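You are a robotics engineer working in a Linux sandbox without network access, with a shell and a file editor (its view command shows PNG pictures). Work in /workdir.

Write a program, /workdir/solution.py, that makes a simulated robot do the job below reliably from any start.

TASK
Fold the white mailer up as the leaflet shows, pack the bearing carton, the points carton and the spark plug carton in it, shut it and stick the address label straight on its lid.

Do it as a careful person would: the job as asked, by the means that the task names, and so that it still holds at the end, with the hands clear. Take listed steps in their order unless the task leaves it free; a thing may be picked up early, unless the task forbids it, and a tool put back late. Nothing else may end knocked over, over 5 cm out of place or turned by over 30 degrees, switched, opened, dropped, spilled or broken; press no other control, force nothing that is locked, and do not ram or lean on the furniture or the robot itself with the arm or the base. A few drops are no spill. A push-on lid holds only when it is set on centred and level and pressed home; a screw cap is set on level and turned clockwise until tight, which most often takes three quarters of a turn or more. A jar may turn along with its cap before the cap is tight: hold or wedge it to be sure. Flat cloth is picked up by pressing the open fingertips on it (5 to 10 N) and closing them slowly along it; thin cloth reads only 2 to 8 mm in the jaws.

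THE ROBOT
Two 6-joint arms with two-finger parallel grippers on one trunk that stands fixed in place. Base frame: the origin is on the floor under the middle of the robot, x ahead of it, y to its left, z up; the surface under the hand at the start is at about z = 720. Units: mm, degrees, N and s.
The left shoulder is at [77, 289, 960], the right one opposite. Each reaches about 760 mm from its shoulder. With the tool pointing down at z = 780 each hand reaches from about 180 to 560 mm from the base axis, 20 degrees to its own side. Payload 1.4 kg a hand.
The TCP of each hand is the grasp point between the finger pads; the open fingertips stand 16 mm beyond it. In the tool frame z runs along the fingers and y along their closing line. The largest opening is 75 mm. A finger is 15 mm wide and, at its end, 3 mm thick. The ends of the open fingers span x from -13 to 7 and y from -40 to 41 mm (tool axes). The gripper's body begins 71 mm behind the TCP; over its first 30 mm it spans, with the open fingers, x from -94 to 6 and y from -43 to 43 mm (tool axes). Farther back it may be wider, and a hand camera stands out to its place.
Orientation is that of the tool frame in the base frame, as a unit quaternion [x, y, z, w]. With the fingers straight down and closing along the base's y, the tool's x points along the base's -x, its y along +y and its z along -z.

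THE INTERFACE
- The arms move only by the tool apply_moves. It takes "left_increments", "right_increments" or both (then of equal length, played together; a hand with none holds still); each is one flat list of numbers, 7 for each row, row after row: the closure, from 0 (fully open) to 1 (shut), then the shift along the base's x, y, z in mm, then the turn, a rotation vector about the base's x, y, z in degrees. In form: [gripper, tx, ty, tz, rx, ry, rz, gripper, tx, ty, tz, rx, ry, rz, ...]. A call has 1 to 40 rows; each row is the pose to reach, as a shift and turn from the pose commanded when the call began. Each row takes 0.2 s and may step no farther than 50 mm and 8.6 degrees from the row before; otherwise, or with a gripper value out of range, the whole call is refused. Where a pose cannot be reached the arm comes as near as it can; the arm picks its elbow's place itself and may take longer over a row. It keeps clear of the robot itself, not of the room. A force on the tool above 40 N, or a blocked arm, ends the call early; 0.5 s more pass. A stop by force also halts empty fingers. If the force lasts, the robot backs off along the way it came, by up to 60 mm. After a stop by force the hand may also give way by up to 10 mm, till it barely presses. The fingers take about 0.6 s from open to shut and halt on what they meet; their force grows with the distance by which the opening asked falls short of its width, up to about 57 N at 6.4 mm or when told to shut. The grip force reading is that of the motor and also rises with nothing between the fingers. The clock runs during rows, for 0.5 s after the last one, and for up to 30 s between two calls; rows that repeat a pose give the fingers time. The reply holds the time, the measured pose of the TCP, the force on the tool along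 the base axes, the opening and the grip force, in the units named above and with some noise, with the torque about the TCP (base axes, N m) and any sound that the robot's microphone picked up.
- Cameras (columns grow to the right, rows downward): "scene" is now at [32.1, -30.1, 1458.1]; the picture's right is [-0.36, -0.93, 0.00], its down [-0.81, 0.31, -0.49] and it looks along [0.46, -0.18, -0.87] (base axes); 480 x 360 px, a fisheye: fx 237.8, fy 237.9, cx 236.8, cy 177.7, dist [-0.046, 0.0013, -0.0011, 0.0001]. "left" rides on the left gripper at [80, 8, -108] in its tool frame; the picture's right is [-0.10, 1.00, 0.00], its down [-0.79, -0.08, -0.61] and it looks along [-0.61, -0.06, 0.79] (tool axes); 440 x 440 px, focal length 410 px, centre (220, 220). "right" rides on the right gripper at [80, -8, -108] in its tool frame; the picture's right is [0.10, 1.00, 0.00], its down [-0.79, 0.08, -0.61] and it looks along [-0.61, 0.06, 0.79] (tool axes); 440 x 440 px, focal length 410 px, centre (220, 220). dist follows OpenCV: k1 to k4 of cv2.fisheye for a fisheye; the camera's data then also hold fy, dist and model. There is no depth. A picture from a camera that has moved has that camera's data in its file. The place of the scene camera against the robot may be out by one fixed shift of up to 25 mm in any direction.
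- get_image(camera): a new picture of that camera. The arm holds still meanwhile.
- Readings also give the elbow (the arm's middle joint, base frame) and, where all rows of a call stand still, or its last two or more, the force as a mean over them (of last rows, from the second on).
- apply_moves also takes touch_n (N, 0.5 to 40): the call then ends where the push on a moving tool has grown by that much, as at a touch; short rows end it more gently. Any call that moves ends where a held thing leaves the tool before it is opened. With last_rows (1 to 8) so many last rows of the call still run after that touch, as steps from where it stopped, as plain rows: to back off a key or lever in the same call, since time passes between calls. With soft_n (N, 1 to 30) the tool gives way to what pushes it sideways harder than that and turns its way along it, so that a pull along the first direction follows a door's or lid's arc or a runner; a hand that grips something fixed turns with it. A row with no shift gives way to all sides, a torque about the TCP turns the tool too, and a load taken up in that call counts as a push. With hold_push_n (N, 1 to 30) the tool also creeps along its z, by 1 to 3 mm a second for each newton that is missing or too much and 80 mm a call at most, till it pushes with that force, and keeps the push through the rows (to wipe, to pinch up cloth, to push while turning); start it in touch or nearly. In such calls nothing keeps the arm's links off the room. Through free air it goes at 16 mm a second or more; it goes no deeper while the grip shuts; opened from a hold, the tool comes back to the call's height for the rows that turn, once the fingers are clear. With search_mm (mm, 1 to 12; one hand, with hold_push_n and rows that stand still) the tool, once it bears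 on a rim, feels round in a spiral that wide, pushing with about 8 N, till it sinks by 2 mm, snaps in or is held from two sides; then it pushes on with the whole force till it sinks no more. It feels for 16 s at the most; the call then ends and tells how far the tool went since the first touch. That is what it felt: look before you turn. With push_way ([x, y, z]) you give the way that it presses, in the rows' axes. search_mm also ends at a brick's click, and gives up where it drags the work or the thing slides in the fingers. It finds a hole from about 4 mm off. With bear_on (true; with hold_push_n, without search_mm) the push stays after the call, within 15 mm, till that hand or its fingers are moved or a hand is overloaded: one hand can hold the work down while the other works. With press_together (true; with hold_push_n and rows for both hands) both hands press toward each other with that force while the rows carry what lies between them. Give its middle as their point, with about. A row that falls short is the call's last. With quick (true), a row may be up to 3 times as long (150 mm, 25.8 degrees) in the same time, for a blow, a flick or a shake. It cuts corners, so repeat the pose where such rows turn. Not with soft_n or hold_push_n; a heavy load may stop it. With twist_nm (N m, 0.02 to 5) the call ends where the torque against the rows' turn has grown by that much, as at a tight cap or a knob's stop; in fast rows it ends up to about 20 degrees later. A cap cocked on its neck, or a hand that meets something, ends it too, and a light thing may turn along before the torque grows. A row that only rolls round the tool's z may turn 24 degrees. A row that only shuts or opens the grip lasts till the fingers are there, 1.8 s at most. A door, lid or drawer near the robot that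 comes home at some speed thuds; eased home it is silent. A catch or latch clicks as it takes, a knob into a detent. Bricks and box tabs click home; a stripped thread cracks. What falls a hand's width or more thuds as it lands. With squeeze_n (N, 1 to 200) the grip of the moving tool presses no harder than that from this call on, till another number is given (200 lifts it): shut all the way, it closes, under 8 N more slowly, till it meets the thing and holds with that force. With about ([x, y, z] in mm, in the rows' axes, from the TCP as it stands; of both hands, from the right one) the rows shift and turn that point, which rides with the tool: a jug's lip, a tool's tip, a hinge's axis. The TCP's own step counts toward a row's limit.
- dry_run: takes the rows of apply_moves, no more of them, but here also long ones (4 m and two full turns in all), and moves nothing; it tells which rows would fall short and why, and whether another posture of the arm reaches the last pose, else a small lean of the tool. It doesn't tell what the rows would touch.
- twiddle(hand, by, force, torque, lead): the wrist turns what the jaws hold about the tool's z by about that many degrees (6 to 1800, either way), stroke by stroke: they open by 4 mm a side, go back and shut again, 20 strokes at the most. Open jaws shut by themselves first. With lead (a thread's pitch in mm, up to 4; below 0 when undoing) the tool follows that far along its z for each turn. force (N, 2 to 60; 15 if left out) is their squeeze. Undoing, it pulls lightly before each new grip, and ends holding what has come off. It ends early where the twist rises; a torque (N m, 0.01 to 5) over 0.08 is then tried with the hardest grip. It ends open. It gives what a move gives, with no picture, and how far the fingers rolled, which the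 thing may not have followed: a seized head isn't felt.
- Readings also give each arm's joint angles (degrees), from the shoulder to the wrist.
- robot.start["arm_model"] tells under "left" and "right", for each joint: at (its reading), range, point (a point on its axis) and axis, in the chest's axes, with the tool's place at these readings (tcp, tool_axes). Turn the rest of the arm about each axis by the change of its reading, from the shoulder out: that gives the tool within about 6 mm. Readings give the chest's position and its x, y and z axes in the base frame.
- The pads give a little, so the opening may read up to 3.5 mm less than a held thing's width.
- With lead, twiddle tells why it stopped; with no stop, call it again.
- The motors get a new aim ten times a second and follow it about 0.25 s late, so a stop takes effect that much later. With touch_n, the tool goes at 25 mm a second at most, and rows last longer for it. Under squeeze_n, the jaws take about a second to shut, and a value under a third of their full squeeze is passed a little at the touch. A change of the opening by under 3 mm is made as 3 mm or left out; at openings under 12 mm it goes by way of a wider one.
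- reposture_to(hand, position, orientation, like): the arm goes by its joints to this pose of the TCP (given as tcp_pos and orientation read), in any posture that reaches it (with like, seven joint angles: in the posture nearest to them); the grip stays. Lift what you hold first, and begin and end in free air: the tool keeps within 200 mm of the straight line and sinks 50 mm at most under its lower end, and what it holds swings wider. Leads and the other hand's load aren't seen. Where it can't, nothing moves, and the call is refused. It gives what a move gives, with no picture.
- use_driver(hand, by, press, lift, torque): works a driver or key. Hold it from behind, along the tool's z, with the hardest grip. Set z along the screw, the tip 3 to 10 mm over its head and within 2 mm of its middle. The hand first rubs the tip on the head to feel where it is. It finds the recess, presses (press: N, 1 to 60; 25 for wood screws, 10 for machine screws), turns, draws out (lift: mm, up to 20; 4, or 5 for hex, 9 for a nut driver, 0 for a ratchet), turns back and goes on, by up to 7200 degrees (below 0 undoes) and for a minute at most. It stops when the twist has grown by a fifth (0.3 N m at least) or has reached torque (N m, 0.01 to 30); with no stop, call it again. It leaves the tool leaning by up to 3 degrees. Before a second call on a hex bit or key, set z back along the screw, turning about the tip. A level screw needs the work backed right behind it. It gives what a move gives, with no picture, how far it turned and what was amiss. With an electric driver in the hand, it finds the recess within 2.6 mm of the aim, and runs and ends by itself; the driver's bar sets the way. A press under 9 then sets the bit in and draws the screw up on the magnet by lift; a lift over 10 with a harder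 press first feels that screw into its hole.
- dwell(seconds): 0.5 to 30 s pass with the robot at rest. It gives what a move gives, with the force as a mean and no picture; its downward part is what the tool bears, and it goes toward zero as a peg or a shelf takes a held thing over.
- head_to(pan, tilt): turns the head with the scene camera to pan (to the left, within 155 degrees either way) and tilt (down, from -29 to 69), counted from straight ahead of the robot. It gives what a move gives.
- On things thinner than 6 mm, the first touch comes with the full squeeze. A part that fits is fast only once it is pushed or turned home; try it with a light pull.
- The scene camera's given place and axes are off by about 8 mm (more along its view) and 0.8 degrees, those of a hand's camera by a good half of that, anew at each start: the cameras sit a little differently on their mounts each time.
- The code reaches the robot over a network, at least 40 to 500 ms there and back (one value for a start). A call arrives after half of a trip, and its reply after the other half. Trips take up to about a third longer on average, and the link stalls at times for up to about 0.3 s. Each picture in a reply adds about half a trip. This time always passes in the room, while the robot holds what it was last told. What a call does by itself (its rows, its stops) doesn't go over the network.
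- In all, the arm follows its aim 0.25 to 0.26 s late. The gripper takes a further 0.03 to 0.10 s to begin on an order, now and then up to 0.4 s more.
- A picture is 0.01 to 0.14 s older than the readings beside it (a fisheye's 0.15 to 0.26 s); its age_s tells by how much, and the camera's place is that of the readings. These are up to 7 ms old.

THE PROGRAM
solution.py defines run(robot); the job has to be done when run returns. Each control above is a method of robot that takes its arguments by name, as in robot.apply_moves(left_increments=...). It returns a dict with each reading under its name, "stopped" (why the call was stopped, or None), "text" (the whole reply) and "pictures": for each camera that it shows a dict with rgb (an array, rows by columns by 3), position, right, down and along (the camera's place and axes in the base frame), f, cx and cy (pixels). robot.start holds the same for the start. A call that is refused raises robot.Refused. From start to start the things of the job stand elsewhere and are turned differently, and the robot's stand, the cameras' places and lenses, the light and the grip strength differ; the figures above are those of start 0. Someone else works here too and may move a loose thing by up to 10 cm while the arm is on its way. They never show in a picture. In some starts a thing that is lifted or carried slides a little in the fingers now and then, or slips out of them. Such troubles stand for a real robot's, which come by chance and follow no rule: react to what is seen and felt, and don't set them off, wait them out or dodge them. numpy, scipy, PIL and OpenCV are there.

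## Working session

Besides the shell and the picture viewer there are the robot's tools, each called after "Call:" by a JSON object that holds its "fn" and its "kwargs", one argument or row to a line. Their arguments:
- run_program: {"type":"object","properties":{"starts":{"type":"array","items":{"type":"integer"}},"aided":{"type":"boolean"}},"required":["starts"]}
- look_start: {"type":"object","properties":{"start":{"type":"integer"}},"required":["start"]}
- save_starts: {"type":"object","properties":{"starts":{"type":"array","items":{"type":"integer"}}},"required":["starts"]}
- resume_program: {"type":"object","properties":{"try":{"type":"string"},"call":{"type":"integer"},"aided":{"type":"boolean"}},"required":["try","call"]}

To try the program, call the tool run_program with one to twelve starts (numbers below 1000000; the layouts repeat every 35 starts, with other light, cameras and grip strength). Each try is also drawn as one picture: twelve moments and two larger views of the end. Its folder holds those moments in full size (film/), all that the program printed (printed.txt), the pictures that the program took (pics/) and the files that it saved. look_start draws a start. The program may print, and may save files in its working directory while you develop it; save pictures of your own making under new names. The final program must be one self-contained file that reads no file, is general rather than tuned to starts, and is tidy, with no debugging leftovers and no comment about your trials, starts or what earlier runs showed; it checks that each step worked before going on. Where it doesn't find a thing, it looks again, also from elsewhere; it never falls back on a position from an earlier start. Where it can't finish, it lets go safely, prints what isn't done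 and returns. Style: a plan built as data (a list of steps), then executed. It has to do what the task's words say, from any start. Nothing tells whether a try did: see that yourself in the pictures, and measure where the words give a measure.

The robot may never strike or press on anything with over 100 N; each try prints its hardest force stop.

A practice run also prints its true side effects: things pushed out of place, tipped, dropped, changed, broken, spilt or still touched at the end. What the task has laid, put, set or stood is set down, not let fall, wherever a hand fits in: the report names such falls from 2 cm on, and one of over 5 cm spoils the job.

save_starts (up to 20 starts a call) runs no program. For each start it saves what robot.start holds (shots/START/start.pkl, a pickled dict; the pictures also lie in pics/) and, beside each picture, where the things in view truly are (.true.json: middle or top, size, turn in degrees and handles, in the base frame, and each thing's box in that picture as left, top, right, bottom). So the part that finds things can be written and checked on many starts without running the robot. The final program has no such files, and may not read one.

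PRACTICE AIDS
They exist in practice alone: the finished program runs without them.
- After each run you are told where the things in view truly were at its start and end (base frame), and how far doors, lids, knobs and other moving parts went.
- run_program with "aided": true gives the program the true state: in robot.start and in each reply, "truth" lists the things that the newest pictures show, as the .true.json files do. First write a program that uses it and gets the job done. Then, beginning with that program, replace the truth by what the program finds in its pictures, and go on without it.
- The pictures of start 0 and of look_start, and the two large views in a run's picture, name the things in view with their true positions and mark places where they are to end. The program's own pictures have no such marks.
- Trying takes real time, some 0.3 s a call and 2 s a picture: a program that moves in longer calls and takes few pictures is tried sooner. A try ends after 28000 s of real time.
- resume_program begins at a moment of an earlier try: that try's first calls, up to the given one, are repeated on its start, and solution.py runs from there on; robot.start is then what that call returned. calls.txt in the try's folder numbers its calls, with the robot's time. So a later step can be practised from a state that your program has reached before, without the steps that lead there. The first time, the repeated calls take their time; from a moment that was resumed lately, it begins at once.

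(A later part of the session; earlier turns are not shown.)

```bash
cd /workdir; wc -l src/*.py; cat src/e_place.py
```

```text
   152 src/a_geom.py
   363 src/b_arm.py
    54 src/b_box.py
   350 src/c_see.py
    74 src/d_cal.py
   296 src/e_job.py
   269 src/e_place.py
   422 src/f_fold.py
   185 src/g_lid.py
   103 src/h_label.py
    98 src/k_plan.py
  2366 total
# ---------------------------------------------------------------- making room

def box(left, right, front, back):
    return [(left, front), (right, front), (right, back), (left, back)]


class Station:
    """Where the mailer lies for a stage of the work: as near to a handy place as may be, with room for all that it
    and the low parts of the hands sweep. The farther left it lies, the more it is turned."""

    def __init__(self, x, y, most_y, turn, card, hands):
        self.x, self.y, self.most_y, self.turn, self.card = x, y, most_y, turn, card
        self.rim = np.vstack([edge_points(polygon, 8)[0] for polygon in card + hands])

    def yaw(self, y):
        return -90 + self.turn * (y - self.y)

    def cost(self, frame, room):
        x, y = frame[:2, 3]
        lack = max(0, 15 - room(apply(frame, self.rim)).min())
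        return np.square([(x - self.x) / 12, (y - self.y) / 50, wrap(yaw_of(frame) - self.yaw(y)) / 4, lack / 2]).sum()

    def place(self, job):
        room = distance_to(job.clutter)
        return min((on_table(x, y, self.yaw(y) + skew) for x, y, skew in product(
            range(self.x, self.x - 55, -6), range(self.y - 60, self.most_y + 1, 10), (-4, 0, 4))), key=lambda T: self.cost(T, room))

    def suits(self, job):
        """Whether the mailer lies well enough where it is."""
        room, best = distance_to(job.clutter), self.place(job)
        return self.cost(job.frame, room) < self.cost(best, room) + 2 or max(np.divide(gap(best, job.frame), (9, 3))) < 1


FLAT = Station(416, 20, 180, 0.12, [BLANK, box(-250, 250, -160, 70)], [box(0, 271, -135, 65)])
LEFT_SIDE = Station(415, 10, 180, 0.08, [box(-275, 233, -125, 125)], [])
RIGHT_SIDE = Station(395, 10, 240, 0.03, [box(-110, 275, -125, 125)], [box(0, 303, -171, 186), box(0, 360, -156, 96)])
SHUTTING = Station(440, 0, 120, 0.0, [box(-150, 150, -100, 100)], [box(0, 195, -100, 130)])
STATIONS = (FLAT, LEFT_SIDE, RIGHT_SIDE, SHUTTING)
PIVOT = shift(0, 60)            # the middle of the flat blank


def drag_route(job, target):
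    """Poses of the flat blank, a stroke apart, that take it to target past the things that can't be moved."""
    room = distance_to(job.clutter | (GRID[..., 0] < 120))
    rim = edge_points(BLANK, 12)[0]
    frame_at = lambda p: on_table(*p) @ inv(PIVOT)
    clear = lambda p: room(apply(frame_at(p), rim)).min()
    start, end = (np.r_[(T @ PIVOT)[:2, 3], yaw_of(T)] for T in (job.frame, target))
    needed, turn, routes = min(20, clear(start) - 3, clear(end) - 3), wrap(end[2] - start[2]), []
    for yaw in start[2] + np.array([turn, turn - 360 * np.sign(turn)]):
        routes.append([start, np.r_[end[:2], yaw]])
        routes += [[start, np.r_[x, y, start[2]], np.r_[x, y, yaw], np.r_[end[:2], yaw]]
                   for x in range(400, 501, 20) for y in range(0, 261, 20)]
    strokes = lambda a, b: max(np.linalg.norm((b - a)[:2]) / 110, abs(b - a)[2] / 45)
    for route in sorted(routes, key=lambda route: sum(map(strokes, route, route[1:])) + 0.01 * len(route)):
        legs = [(a, b) for a, b in zip(route, route[1:]) if strokes(a, b) > 0.12 or b is route[-1]]
        if all(clear(p) >= needed for a, b in legs for p in np.linspace(a, b, 2 + int(8 * strokes(a, b)))):
            return [frame_at(p) for a, b in legs for p in np.linspace(a, b, 2 + int(strokes(a, b)))[1:]]
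    raise Failed("there is no room to turn the mailer")


def between_frames(A, B, count):
    """Frames of the mailer, evenly from A to B."""
    return [blend(A @ PIVOT, B @ PIVOT, s) @ inv(PIVOT) for s in np.linspace(0, 1, count)]


def drag(job, target):
    """One stroke: both hands press on the flat blank and slide it to target."""
    frames = between_frames(job.frame, target, 3 + int(max(np.divide(gap(job.frame @ PIVOT, target @ PIVOT), (20, 8)))))
    middle, on_top = frames[len(frames) // 2], distance_to(~job.table)
    points = np.array([(x, y, CARD) for x in range(-140, 141, 10) for y in range(-100, 221, 10)
                       if cv2.pointPolygonTest(np.float32(BLANK), (x, y), True) > 13])
    points = points[np.minimum(on_top(apply(job.frame, points)), on_top(apply(target, points))) > 25]
    paths = {}
    for arm in job.arms:
        x, y, _ = (middle @ PIVOT)[:3, 3]
        astray = np.linalg.norm(apply(middle, points) - (np.clip(x, 350, 480), y + 145 * arm.side, TABLE), axis=1)
        cramped = np.maximum(350 - np.min([apply(T, points)[:, 0] for T in frames], 0), 0)
        point = points[(astray + 3 * cramped).argmin()]
        paths[arm] = [shift(*apply(T, point)) @ heading(-5 * arm.side, 72, 180) for T in frames]
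        job.swing_to(arm, Way(shift(z=45) @ paths[arm][0], 0))
    job.rig.move({arm: [shift(z=6) @ path[0]] for arm, path in paths.items()})
    job.rig.settle(*job.arms, within=1.5, tries=2)
    job.rig.move({arm: [path[0], Way(push=-7 * UP)] for arm, path in paths.items()}, 40)
    job.rig.follow({arm: [Way(T, push=3.8 * unit((T - last)[:3, 3] + 1e-6) - 7 * UP, loose=UP) for last, T in zip(path, path[1:])]
                    + [Way(path[-1], push=3 * unit((path[-1] - path[-2])[:3, 3] + 1e-6) - 7 * UP, loose=UP)] * 2
                    for arm, path in paths.items()}, most=3, speed=60)
    #@ [brief(job,'dragged',a,'') for a in job.arms]
    job.rig.move({arm: [Way(push=-6 * UP), SLACK, shift(z=40) @ path[-1]] for arm, path in paths.items()})
    job.frame = target


def shove(job, arm, target):
    """Slides the mailer by its standing front wall."""
    jaws = lambda height=0: shift(-35, -62, 36 + height) @ heading(0, 75, 180)
    job.swing(arm, Way(jaws(80), 40))
    job.confirm()
    job.move(arm, jaws(80), jaws())
    job.rig.settle(arm)
    job.rig.grip(arm, 0, 20)
    job.frame = target
    job.move(arm, jaws(), speed=50)
    job.rig.settle(arm)
    job.rig.grip(arm, 40)
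    job.move(arm, jaws(80))


def bring(job, station):
    """Brings the mailer to a station, after taking the cartons out of its way and out of that of later stages."""
    for _ in range(16):
        job.park()
        job.locate()
        flat, there, place = job.angles.get("front", 0) < 45, station.suits(job), station.place(job)
        route = [job.frame] + ([] if there else drag_route(job, place) if flat else [place])
        swept = [laid(T, polygon) for A, B in zip(route, route[1:] + route[-1:]) for T in between_frames(A, B, 8)
                 for polygon in (station.card if there or not flat else [BLANK])]
        for later in STATIONS[STATIONS.index(station):]:
            swept += [laid(T, polygon) for T in [later.place(job)] for polygon in later.card]
        if clear_cartons(job, footprint(swept)):
            continue
        if there:
            return
        if flat:
            drag(job, route[1])
        else:
            shove(job, job.right if max(T[1, 3] for T in route) < 110 else job.left, place)
    raise Failed("the mailer doesn't get to its place")


# ---------------------------------------------------------------- the cartons

def reach_of(job, arm, grasp, width, obstacles):
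    """How well a hand can come to a grasp: the least of its room to its limits and to the things round it."""
    room = arm.room(grasp, grasp @ shift(z=-70), shift(z=40) @ grasp)
    if room < 3:
        return room
    raised = shift(z=14) @ grasp
    return min(room, *(job.clearance(arm, arm.exact(T)[0], min(width + 24, OPEN), obstacles) for T in (raised, raised @ shift(z=-60))))


def packing_hand(job, carton, frame, obstacles):
    """The hand, and the carton's frame among its like turns, that serve best for packing it; and how well."""
    arm = job.left if frame[1, 3] > 0 else job.right
    grasp, width = carton.packing_grasp
    reach, turn = max((reach_of(job, arm, frame @ rz(turn) @ grasp, width, obstacles), turn) for turn in carton.like_turns())
    return arm, frame @ rz(turn), reach


def pick(job, arm, carton, grasp, width):
    """Takes a carton from the table, after a close look at it."""
    job.swing_to(arm, Way(carton.frame @ grasp @ shift(z=-70), OPEN))
    job.rig.settle(arm, within=1.5, tries=2)
    view = job.look(arm)
    seen = carton.find(view, np.linalg.norm(GRID - carton.frame[:3, 3] * (1, 1, 0), axis=2) < 70)
    if seen is None:
        raise Moved("the %s isn't where it was" % carton.name)
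    seen = fit_place(view, view.foreign, carton.faces, seen, 5.0)[0]
    seen = min((seen @ rz(turn) for turn in carton.like_turns()), key=lambda T: gap(T, carton.frame)[1])
    #@ if not globals().get('MOCK'): print('   close look',carton.name,(seen-carton.frame)[:3,3],round(wrap(yaw_of(seen)-yaw_of(carton.frame)),1),carton.note)
    if max(np.divide(gap(seen, carton.frame), (28, 20))) > 1:
        raise Moved("the %s has been moved" % carton.name)
    job.rig.move({arm: [Way(seen @ grasp @ shift(z=-35), min(width + 24, OPEN))]})
    job.rig.settle(arm)
    job.rig.move({arm: [seen @ grasp]}, 60)
    job.rig.settle(arm, tries=2)
    for squeeze in (11, 14, 17):
        #@ squeeze+=X.get('more',0)
        job.rig.grip(arm, 0, squeeze)
        job.rig.wait()
        #@ print('   gripped',squeeze,arm.opening,arm.grip_force)
        if arm.grip_force > 8:
            break
    check_held(arm, carton, width)
    job.rig.move({arm: [shift(z=22) @ seen @ grasp]}, 60)


def check_held(arm, carton, width):
    if not width - 6 < arm.opening < width + 3:
        raise Failed("the %s isn't in the fingers" % carton.name)


def set_down(job, arm, carton, frame, grasp, width):
    job.rig.move({arm: [shift(z=7) @ frame @ grasp]}, 60)
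    job.rig.settle(arm)
    check_held(arm, carton, width)
    job.rig.move({arm: [shift(z=-2.5) @ frame @ grasp]}, 30)
    job.rig.grip(arm, width + 7)
    carton.frame = frame


def move_aside(job, carton, swept):
    """Sets a carton down clear of the swept cells, and turned as the packing grasp needs."""
    obstacles = job.obstacles(carton)
    others = footprint(laid(c.frame, rectangle(*c.size[:2])) for c in job.cartons if c is not carton)
    rim = edge_points(rectangle(*carton.size[:2]), 10)[0]
    limits = [(distance_to(cells), least) for cells, least in ((swept, 40), (job.clutter, 45), (others, 45), (~job.table, 22))]
    here = carton.frame[:3, 3]
    side = 1 if here[1] > 0 else -1
    spots = [(x, y, yaw) for x in range(260, 661, 20) for y in range(-600, 641, 20) for yaw in range(-40, 41, 20)]
    cost = lambda x, y, yaw: (0.4 * np.hypot(x - here[0], y - here[1]) + np.hypot(x - 420, y - 330 * side)
                              + abs(yaw - np.degrees(np.arctan2(y - 300 * side, x - 60))))
    grasps = []
    for arm, turn, dip, roll, ahead in product(job.arms, range(0, 360, 90), (90, 70, 55, 45), (0, 180), (0, -0.25)):
        grasp, width = carton.grasp(dip, ahead, turn, roll)
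        if width < 65:
            reach = reach_of(job, arm, carton.frame @ grasp, width, obstacles)
            grasps.append((min(reach, 10) + dip / 50 + 8 * ahead - width / 20 + arm.side * side, arm, grasp, width))
    grasps.sort(key=lambda option: -option[0])
    places = (on_table(*spot) for spot in sorted(spots, key=lambda spot: cost(*spot)))
    places = (T for T in places if all(room(apply(T, rim)).min() > least for room, least in limits))
    places = list(islice((T for T in places if packing_hand(job, carton, T, obstacles)[2] > 8), 12))
    for (merit, arm, grasp, width), place, turn in product(grasps[:12], places, carton.like_turns()):
        end = place @ rz(turn)
        if reach_of(job, arm, end @ grasp, width, obstacles) > 5:
            #@ print('   aside',carton.name,here,round(yaw_of(carton.frame)),'->',place[:2,3],round(yaw_of(place)),arm.name,round(merit),width)
            pick(job, arm, carton, grasp, width)
            job.swing_to(arm, shift(z=22) @ end @ grasp, carton)
            set_down(job, arm, carton, end, grasp, width)
            job.rig.move({arm: [Way(width=min(width + 24, OPEN)), shift(z=50) @ end @ grasp]})
            return
    raise Failed("there is no free place for the " + carton.name)


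def clear_cartons(job, swept):
    """Moves one carton that lies in or at the swept cells, if there is one; tells whether it did."""
    room = distance_to(swept)
    for carton in job.cartons:
        carton.frame = job.find(carton.find, carton.name)
    for carton in job.cartons:
        if room(laid(carton.frame, rectangle(*carton.size[:2]))).min() < 14:
            move_aside(job, carton, swept)
            return True
    return False


def inside(job):
    """The cells of the map over the mailer's floor."""
    return footprint([laid(job.frame, box(-85, 85, -55, 55))])


def is_packed(job, carton):
    packed = carton.coloured(job.look(), inside(job))[0] > 0.12
    if packed:
        job.cartons.remove(carton)
    return packed


def pack(job, carton):
    carton.frame = job.find(carton.find, carton.name)
    arm, frame, reach = packing_hand(job, carton, carton.frame, job.obstacles(carton))
    if reach < 4:
        move_aside(job, carton, footprint(laid(job.frame, polygon) for polygon in SHUTTING.card))
        arm, frame, reach = packing_hand(job, carton, carton.frame, job.obstacles(carton))
    grasp, width = carton.packing_grasp
    carton.frame = frame
    pick(job, arm, carton, grasp, width)
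    over = lambda x, y, z: job.frame @ shift(x, y, z) @ rz(90) @ grasp
    (x, y), beside = carton.slot, -175 * arm.side
    job.swing_to(arm, over(beside, -35, 25), carton)
    job.locate()
    check_held(arm, carton, width)
    job.rig.move({arm: [over(beside, -35, 76), over(x, min(y, 0), 76), over(x, y, 70)]}, 100)
    job.rig.settle(arm, within=1.5, tries=2)
    set_down(job, arm, carton, job.frame @ shift(x, y, CARD) @ rz(90), grasp, width)
    #@ brief(job,'set',arm,arm.name)
    job.rig.move({arm: [over(x, y, 66), over(x, min(y, 0), 76), over(beside, -35, 90)]}, 100)
    job.stand_off(arm)
```

```bash
cd /workdir; cat src/e_job.py; cat src/k_plan.py
```

```text
# ---------------------------------------------------------------- the robot at the table

HEAD = dict(pan=0.0, tilt=58.0)
CREASES = {      # how far each kind may have sprung since it was last seen, and the angles that it may stand at
    "front": (4, 0, 100), "back": (4, 0, 100), "lid": (5, -60, 100), "tuck": (6, 0, 140), "ear": (10, -60, 100),
    "wing": (8, -30, 140), "inner": (6, 0, 110), "outer": (2, 0, 100), "top": (3, 0, 100)}


def face_points(faces, step=12.0):
    """Points on the edges of faces, and on the lines from there to their middles."""
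    rims = [apply(T, np.vstack([edge_points(polygon, min(step, np.ptp(polygon, axis=0).max() - 1))[0],
                                np.c_[polygon, np.zeros(len(polygon))]])) for T, polygon in faces]
    return np.vstack([np.linspace(rim, rim.mean(0), 3, endpoint=False).reshape(-1, 3) for rim in rims])


def footprint(polygons):
    """The cells of the map that some outlines cover."""
    mask = np.zeros(GRID.shape[:2], np.uint8)
    for polygon in polygons:
        cv2.fillPoly(mask, [np.round(cell(polygon) * 8).astype(np.int32)], 1, shift=3)
    return mask > 0


def laid(T, polygon):
    return apply(T, np.c_[polygon, np.zeros(len(polygon))])


def distance_to(cells):
    """A function that gives how far points lie from some cells of the map."""
    distances = PITCH * np.minimum(cv2.distanceTransform((~cells).astype(np.uint8), cv2.DIST_L2, 5), 200)
    return lambda points: sample(distances, cell(points))


class Job:
    """The robot, and what it knows of the things on the table."""

    def __init__(self, robot):
        self.rig = Rig(robot)
        self.left, self.right = self.arms = self.rig.arms
        self.survey = Survey(self.arms)
        self.masks = {}             # where each hand's open fingers leave its camera's view free
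        self.frame = None           # the mailer's
        self.angles = {}            # of its creases that have been bent
        self.cartons = list_cartons()       # those that are still on the table
        self.label = None           # its frame on the feeder
        self.table = self.tall = self.clutter = np.zeros(GRID.shape[:2], bool)
        self.scene = None, None     # the count of calls when the newest scene picture was taken, and that picture
        self.setbacks = 0           # how often the present step has failed
        self.backdrop = 1.0         # where the scene camera has the bare table behind the mailer

    def other(self, arm):
        return self.right if arm is self.left else self.left

    # Looking

    def look(self, arm=None):
        """A picture from an arm's camera or from the scene camera, with its corrected pose."""
        name = arm.name if arm else "scene"
        if not arm and self.scene[0] == self.rig.calls:
            return copy(self.scene[1])
        self.rig.wait()
        view = View(self.rig.call("get_image", camera=name)["pictures"][name])
        if arm:
            view.given, view.pose = arm.q, arm.camera(arm.q, arm.errors)
            view.free = self.masks.get(arm, view.free)
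        else:
            view.given, view.pose = view.pose, view.pose @ nudge(self.survey.scene_error)
        for seen in self.arms:
            if seen is not arm:
                view.hide(*seen.body(seen.q, seen.opening))
        #@ log_view(self,view,name)
        if not arm:
            self.scene = self.rig.calls, view
        return copy(view)

    def locate(self, *unsure, guesses=({},)):
        """Finds the mailer anew, and the angles of its creases; those named may stand at any angle."""
        for attempt in range(2):
            view = self.look()
            view.free = view.free * self.backdrop
            frame, angles, share = max((self.fit(view, self.frame, unsure, {**self.angles, **guess}) for guess in guesses),
                                       key=lambda fit: fit[2])
            if share < 0.92:
                frame, angles, share = self.fit(view, frame, unsure, angles)
            if share < 0.85:
                other = seek(view, [(np.clip(2 * view.card, 0, 1), lambda T: mailer_faces(T, self.angles))],
                             self.frame, 126, range(-35, 36, 5), 6.0)
                frame, angles, share = max((frame, angles, share), self.fit(view, other, unsure), key=lambda fit: fit[2])
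            #@ log_locate(self,frame,angles,share,unsure)
            if share > 0.55:
                self.frame, self.angles = frame, angles
                return
            self.park()
        raise Failed("the mailer isn't seen as it should be")

    def fit(self, view, frame, unsure, angles=None):
        angles = dict(angles or self.angles)
        for _ in range(2 if unsure else 1):
            for name in unsure:
                angles[name] = best_angle(view, frame, angles, name, np.arange(*CREASES[name.split()[-1]][1:], 8.0))
                angles[name] = best_angle(view, frame, angles, name, angles[name] + np.arange(-6, 7, 2.0))
            frame, angles, share = fit_mailer(view, frame, angles, {name: CREASES[name.split()[-1]][0] for name in angles})
        return frame, angles, share

    def confirm(self):
        """With a hand on its way to the mailer: checks that it still lies there."""
        before = self.frame
        self.locate()
        if max(np.divide(gap(before, self.frame), (15, 6))) > 1:
            raise Moved("the mailer has been moved")

    def find(self, finder, what):
        """Looks for a thing with the scene camera, then with the hands' cameras from round the table."""
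        where = grown(self.table, -4)
        frame = finder(self.look(), where)
        if frame is None:
            self.park()
            frame = finder(self.look(), where)
        for arm in self.arms:
            for x, y, azimuth in ((330, 430, 60), (470, 400, 20), (420, 220, 0)):
                if frame is None:
                    self.swing_to(arm, Way(shift(x, y * arm.side, TABLE + 280) @ heading(azimuth * arm.side, 95, 180), OPEN))
                    frame = finder(self.look(arm), where)
            if frame is None:
                self.park(arm)
        if frame is None:
            raise Failed("the %s isn't found" % what)
        return frame

    def map_table(self):
        """Finds the table and all that stands on it."""
        self.park()
        view = self.look()
        self.table = find_table(view)
        self.label = self.find(find_label, "label")
        for carton in self.cartons:
            carton.frame = self.find(carton.find, carton.name)
        loose = grown(view.cover(blank_faces(self.frame) + [f for c in self.cartons for f in c.faces(c.frame)]), 4)
        feeder = view.cover(feeder_faces(self.label) + label_faces(self.label))
        other = grown((view.foreign > 0.6) & ~loose & (view.free > 0), -1)
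        self.tall = grown(grown(view.plan(other & ~grown(feeder, 4)) > 0.5, -2) & grown(self.table, -8), 3)
        self.clutter = self.tall | footprint(laid(*face) for face in feeder_faces(self.label) + label_faces(self.label))
        top = view.cover([(shift(z=TABLE), cv2.convexHull(np.float32(GRID[self.table][:, :2]))[:, 0])])
        self.backdrop = 1.0 - grown(other | (feeder > 0) | (top == 0), 2)
        #@ log_map(self,view)

    # Moving through free air

    def obstacles(self, but=None):
        faces = mailer_faces(self.frame, self.angles)[::2] if self.frame is not None else []
        if self.label is not None:
            faces += feeder_faces(self.label) + label_faces(self.label)
        for carton in self.cartons:
            faces += carton.faces(carton.frame) if carton is not but and carton.frame is not None else []
        rim = GRID[self.tall & ~grown(self.tall, -1)][::3]
        return cKDTree(np.vstack([rim + (0.15 * z, 0, TABLE + z) for z in range(10, 300, 30)] + ([face_points(faces)] if faces else [[UP]])))

    def clearance(self, arm, q, width, obstacles, load=0.0):
        """How far an arm, with a load of that radius in its fingers, keeps from the things, the table and the other arm."""
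        middles, radii = arm.body(q, width)
        other = self.other(arm)
        others, sizes = other.body(other.goal, other.width)
        tip = arm.tip_at(q)[:3, 3]
        return min((obstacles.query(middles)[0] - radii).min(), (middles[:, 2] - radii).min() - TABLE,
                   (np.linalg.norm(middles[:, None] - others, axis=2) - radii[:, None] - sizes).min(),
                   obstacles.query(tip)[0] - load)

    def swing_to(self, arm, way, carrying=None):
        """Takes a hand by its joints to a pose, over whatever stands between."""
        way, obstacles = as_way(way), self.obstacles(carrying)
        width = max(arm.width, way.width or 0)
        load = max(carrying.size) / 2 if carrying else 0
        clear = lambda q: self.clearance(arm, q, width, obstacles, load)
        end = arm.solve(way.tip)
        needed, routes = min(14, clear(arm.goal) - 2, clear(end) - 2), []
        for rise in (0, 25, 50, 90, 140, 200):
            level = min(arm.wanted[2, 3], way.tip[2, 3]) + rise
            try:
                route = [arm.solve(shift(z=max(level - T[2, 3], rise / 2)) @ T) for T in (arm.wanted, way.tip) if rise] + [end]
            except Failed:
                continue
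            routes.append((min(clear(q) for a, b in zip([arm.goal] + route, route)
                               for q in np.linspace(a, b, 3 + int(np.abs(b - a).max() / 6))), route))
            if routes[-1][0] >= needed:
                break
        least, route = max(routes, key=lambda found: found[0])
        #@ if least<needed: print('   tight swing',arm.name,round(least),round(needed),way.tip[:3,3].round())
        self.rig.move({arm: [Way(joints=q) for q in route[:-1]] + [Way(width=way.width, joints=end)]}, 120 if carrying else 200)
        if arm.adrift and not carrying and clear(end) > 30:
            self.rig.anchor(arm)

    def park(self, *arms):
        for arm in arms or sorted(self.arms, key=lambda arm: -arm.wanted[2, 3]):
            rest = tool((230, 500 * arm.side, 930), -UP, rotate(rz(45 * arm.side), (-1, 0, 0)))
            if gap(arm.wanted, rest)[0] > 5:
                self.swing_to(arm, rest)

    # Paths at the mailer are given in its frame and as for the left hand; the right hand mirrors them.

    def placed(self, paths):
        return {arm: [as_way(way).placed(self.frame, arm.side) for way in ways] for arm, ways in paths.items()}

    def handiest(self, arm, choices, ways_for):
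        """The first of some choices whose ways a hand reaches with room to spare, or else the one with the most room."""
        return max(choices, key=lambda choice: min(8, arm.room(*(way.tip for way in self.placed({arm: ways_for(choice)})[arm]))))

    def move(self, arm, *ways, **options):
        self.rig.move(self.placed({arm: ways}), **options)

    def follow(self, arm, *ways, **options):
        self.rig.follow(self.placed({arm: ways}), **options)

    def swing(self, arm, way, carrying=None):
        self.swing_to(arm, self.placed({arm: [way]})[arm][0], carrying)

    def draw_back(self, arm, distance, **options):
        self.rig.move({arm: [SLACK, arm.wanted @ shift(z=-distance)]}, **options)

    def stand_off(self, *arms):
        """Takes hands to where they wait beside the mailer without hiding it."""
        for arm in arms:
            self.swing_to(arm, shift(330, np.clip(self.frame[1, 3], -40, 120) + 370 * arm.side, TABLE + 190)
                          @ heading(15 * arm.side, 80, 180))

    def let_go(self):
        """Brings both hands clear, whatever they were doing."""
        for arm in self.arms:
            arm.goal, arm.push, arm.extra = arm.q.copy(), np.zeros(6), np.zeros(3)
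            self.rig.move({arm: [SLACK]})
        for arm in sorted(self.arms, key=lambda arm: -arm.wanted[2, 3]):
            for act in (lambda: self.rig.grip(arm, min(arm.opening + 16, OPEN)), lambda: self.draw_back(arm, 70, speed=50),
                        lambda: self.park(arm)):
                try:
                    act()
                except Failed:
                    arm.goal = arm.q.copy()

    # Calibration

    def survey_poses(self, arm, count):
        """Varied poses, well over the table, from which a hand's camera sees the blank."""
        random, poses, obstacles = np.random.default_rng(len(self.survey.sightings)), [], self.obstacles()
        while len(poses) < count:
            T = rz(random.uniform(-80, 20) * arm.side) @ ry(180 - random.uniform(-20, 45)) @ rx(random.uniform(-25, 25))
            T = T @ rz(random.uniform(-100, 100))
            camera = T @ inv(TIP) @ arm.lens
            target = apply(self.frame, [random.uniform(-130, 130), random.uniform(-60, 170), 0])
            T[:3, 3] = target - rotate(camera, [0, -0.2, 1]) * random.uniform(230, 340) - camera[:3, 3]
            q, room = arm.exact(T)
            if room > 12 and camera[2, 2] < -0.55 and T[2, 3] > TABLE + 115 and T[0, 3] > 230:
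                if self.clearance(arm, q, OPEN, obstacles) > 45:
                    poses.append(q)
        route = [arm.goal]
        while poses:
            route.append(poses.pop(int(np.argmin([np.abs(q - route[-1]).max() for q in poses]))))
        return route[1:]

    def sight_blank(self):
        """Finds the flat blank with the scene camera."""
        self.park()
        view = self.look()
        frame, share = find_blank(view)
        if share < 0.55:
            raise Failed("the flat mailer isn't found")
        return frame, view

    def calibrate(self, count):
        """Learns the errors of the arms and cameras from pictures of the blank where it lies now."""
        survey = self.survey
        self.frame, scene = self.sight_blank()
        survey.places.append([*self.frame[:2, 3], yaw_of(self.frame)])
        survey.add(None, scene, scene.given, *match_blank(scene, self.frame, 3)[:2])
        for arm in self.arms:
            views = []
            for q in self.survey_poses(arm, count):
                self.swing_to(arm, Way(arm.tip_at(q), OPEN))
                views.append(self.look(arm))
            if gap(self.sight_blank()[0], on_table(*survey.places[-1]))[0] > 8:
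                raise Moved("the mailer has been moved")
            if arm not in self.masks:
                tips, hand = find_tips(views)
                survey.tips[arm], self.masks[arm] = (views[0], tips), 1.0 - grown(hand, 3).astype(np.float32)
            used = 0
            for view in views:
                view.free, view.pose = self.masks[arm], arm.camera(view.given, arm.errors)
                frame, information, share = match_blank(view, on_table(*survey.places[-1]), 45 if used < 3 else 15)
                if share > 0.7:
                    survey.add(arm, view, view.given, frame, information)
                    sizes = survey.solve()
                    used += 1
            #@ print('   cal',arm.name,used,sizes.round(1))
            if used < count / 2:
                raise Failed("the %s hand's camera doesn't see the blank well" % arm.name)
        self.frame = on_table(*survey.places[-1])


# ---------------------------------------------------------------- the plan

class Step:
    """One step of the job: what to do, where the mailer lies for it, and how to tell that it worked.

    bends gives, for each crease that the step moves, its usual angle afterwards, and the least and most allowed.
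    """

    def __init__(self, title, action, *arguments, bends=None, check=None, at=None, tries=3):
        self.title, self.action, self.arguments = title, action, arguments
        self.bends, self.check, self.at, self.tries = bends or {}, check, at, tries
        self.usual = {name: angles[0] for name, angles in self.bends.items()}

    def do(self, job):
        if self.at:
            bring(job, self.at)
        self.action(job, *self.arguments)
        job.angles.update(self.usual)
        if self.at or self.bends:
            job.locate(*self.bends)
        for name, (_, *limits) in self.bends.items():
            if limits and not limits[0] <= job.angles[name] <= limits[1]:
                raise Failed("the %s stands at %.0f degrees" % (name, job.angles[name]))
        if self.check and not self.check(job, *self.arguments):
            raise Failed("it isn't seen to be done")


def look_round(job):
    job.rig.call("head_to", **HEAD)
    job.frame = job.sight_blank()[0]
    job.map_table()


def learn_errors(job, count):
    job.calibrate(count)
    job.map_table()


def side_steps(arm, station):
    side = arm.name
    return [Step("fold the %s ears in" % side, fold_ears, arm, at=station,
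                 bends={side + " front ear": (92, 40, 120), side + " back ear": (92, 40, 120),
                        "front": (90, 74, 110), "back": (90, 74, 110)}),
            Step("roll the %s wall over" % side, fold_side, arm, at=station,
                 bends={side + " outer": (90, 80, 100), side + " top": (80,), side + " inner": (100, 60, 160)})]


def make_plan(job):
    left, right = job.arms
    return [
        Step("find the things", look_round),
        Step("check the arms and cameras", learn_errors, 9),
        Step("lay the mailer ready", learn_errors, 7, at=FLAT),
        Step("lift the right wall's edge", prise_side, right, at=FLAT),
        Step("lift the left wall's edge", prise_side, left, at=FLAT),
        Step("lift the front wall's edge", prise_front, left, at=FLAT),
        Step("fold the front wall up", fold_front, left, at=FLAT,
             bends={"left front ear": (-30,), "right front ear": (-30,), "front": (84, 68, 110)}),
        Step("lift the left wing's edge", prise_wing, left, at=FLAT),
        Step("fold the back wall up", fold_back, left,
             bends={"left wing": (5,), "left back ear": (-20,), "right back ear": (-20,), "back": (85, 68, 110), "lid": (0,)}),
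        *side_steps(left, LEFT_SIDE),
        *side_steps(right, RIGHT_SIDE),
        *[Step("pack the " + carton.name, pack, carton, at=SHUTTING, check=is_packed, tries=5) for carton in job.cartons],
        Step("fold the left wing in", fold_wing, left, at=SHUTTING, bends={"left wing": (103, 93, 160)}),
        Step("fold the right wing in", fold_wing, right, at=SHUTTING, bends={"right wing": (103, 93, 160)}),
        Step("fold the tuck in", fold_tuck, right, bends={"lid": (-5,), "tuck": (58, 35, 110)}),
        Step("shut the lid", shut_lid, right, check=lid_is_shut),
        Step("stick the label on", stick_label, right, check=label_is_on)]


def carry_out(job, step):
    """Tries a step till it works. After a setback the hands let go, and the step goes on from what is then seen."""
    before, disturbed = {name: job.angles.get(name, 0.0) for name in step.bends}, False
    for job.setbacks in range(step.tries):
        try:
            if disturbed and step.bends:
                job.locate(*step.bends, guesses=(before, step.usual))
            step.do(job)
            return True
        except (Failed, job.rig.robot.Refused) as trouble:
            print("Trouble as I tried to %s: %s." % (step.title, trouble))
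            #@ if not globals().get('MOCK'): show(job,'trouble','scene','left','right')
            #@ if STRICT and not isinstance(trouble,Moved) and not re.search('slipped|in the fingers',str(trouble)): return False
            disturbed = disturbed or not isinstance(trouble, Moved)
            job.let_go()
    return False


def run(robot):
    job = Job(robot)
    plan = make_plan(job)
    for number, step in enumerate(plan):
        if not carry_out(job, step):
            print("Not done: " + "; ".join(step.title for step in plan[number:]) + ".")
            return
    job.park()
    print("The mailer is folded, packed, shut and labelled.")
```

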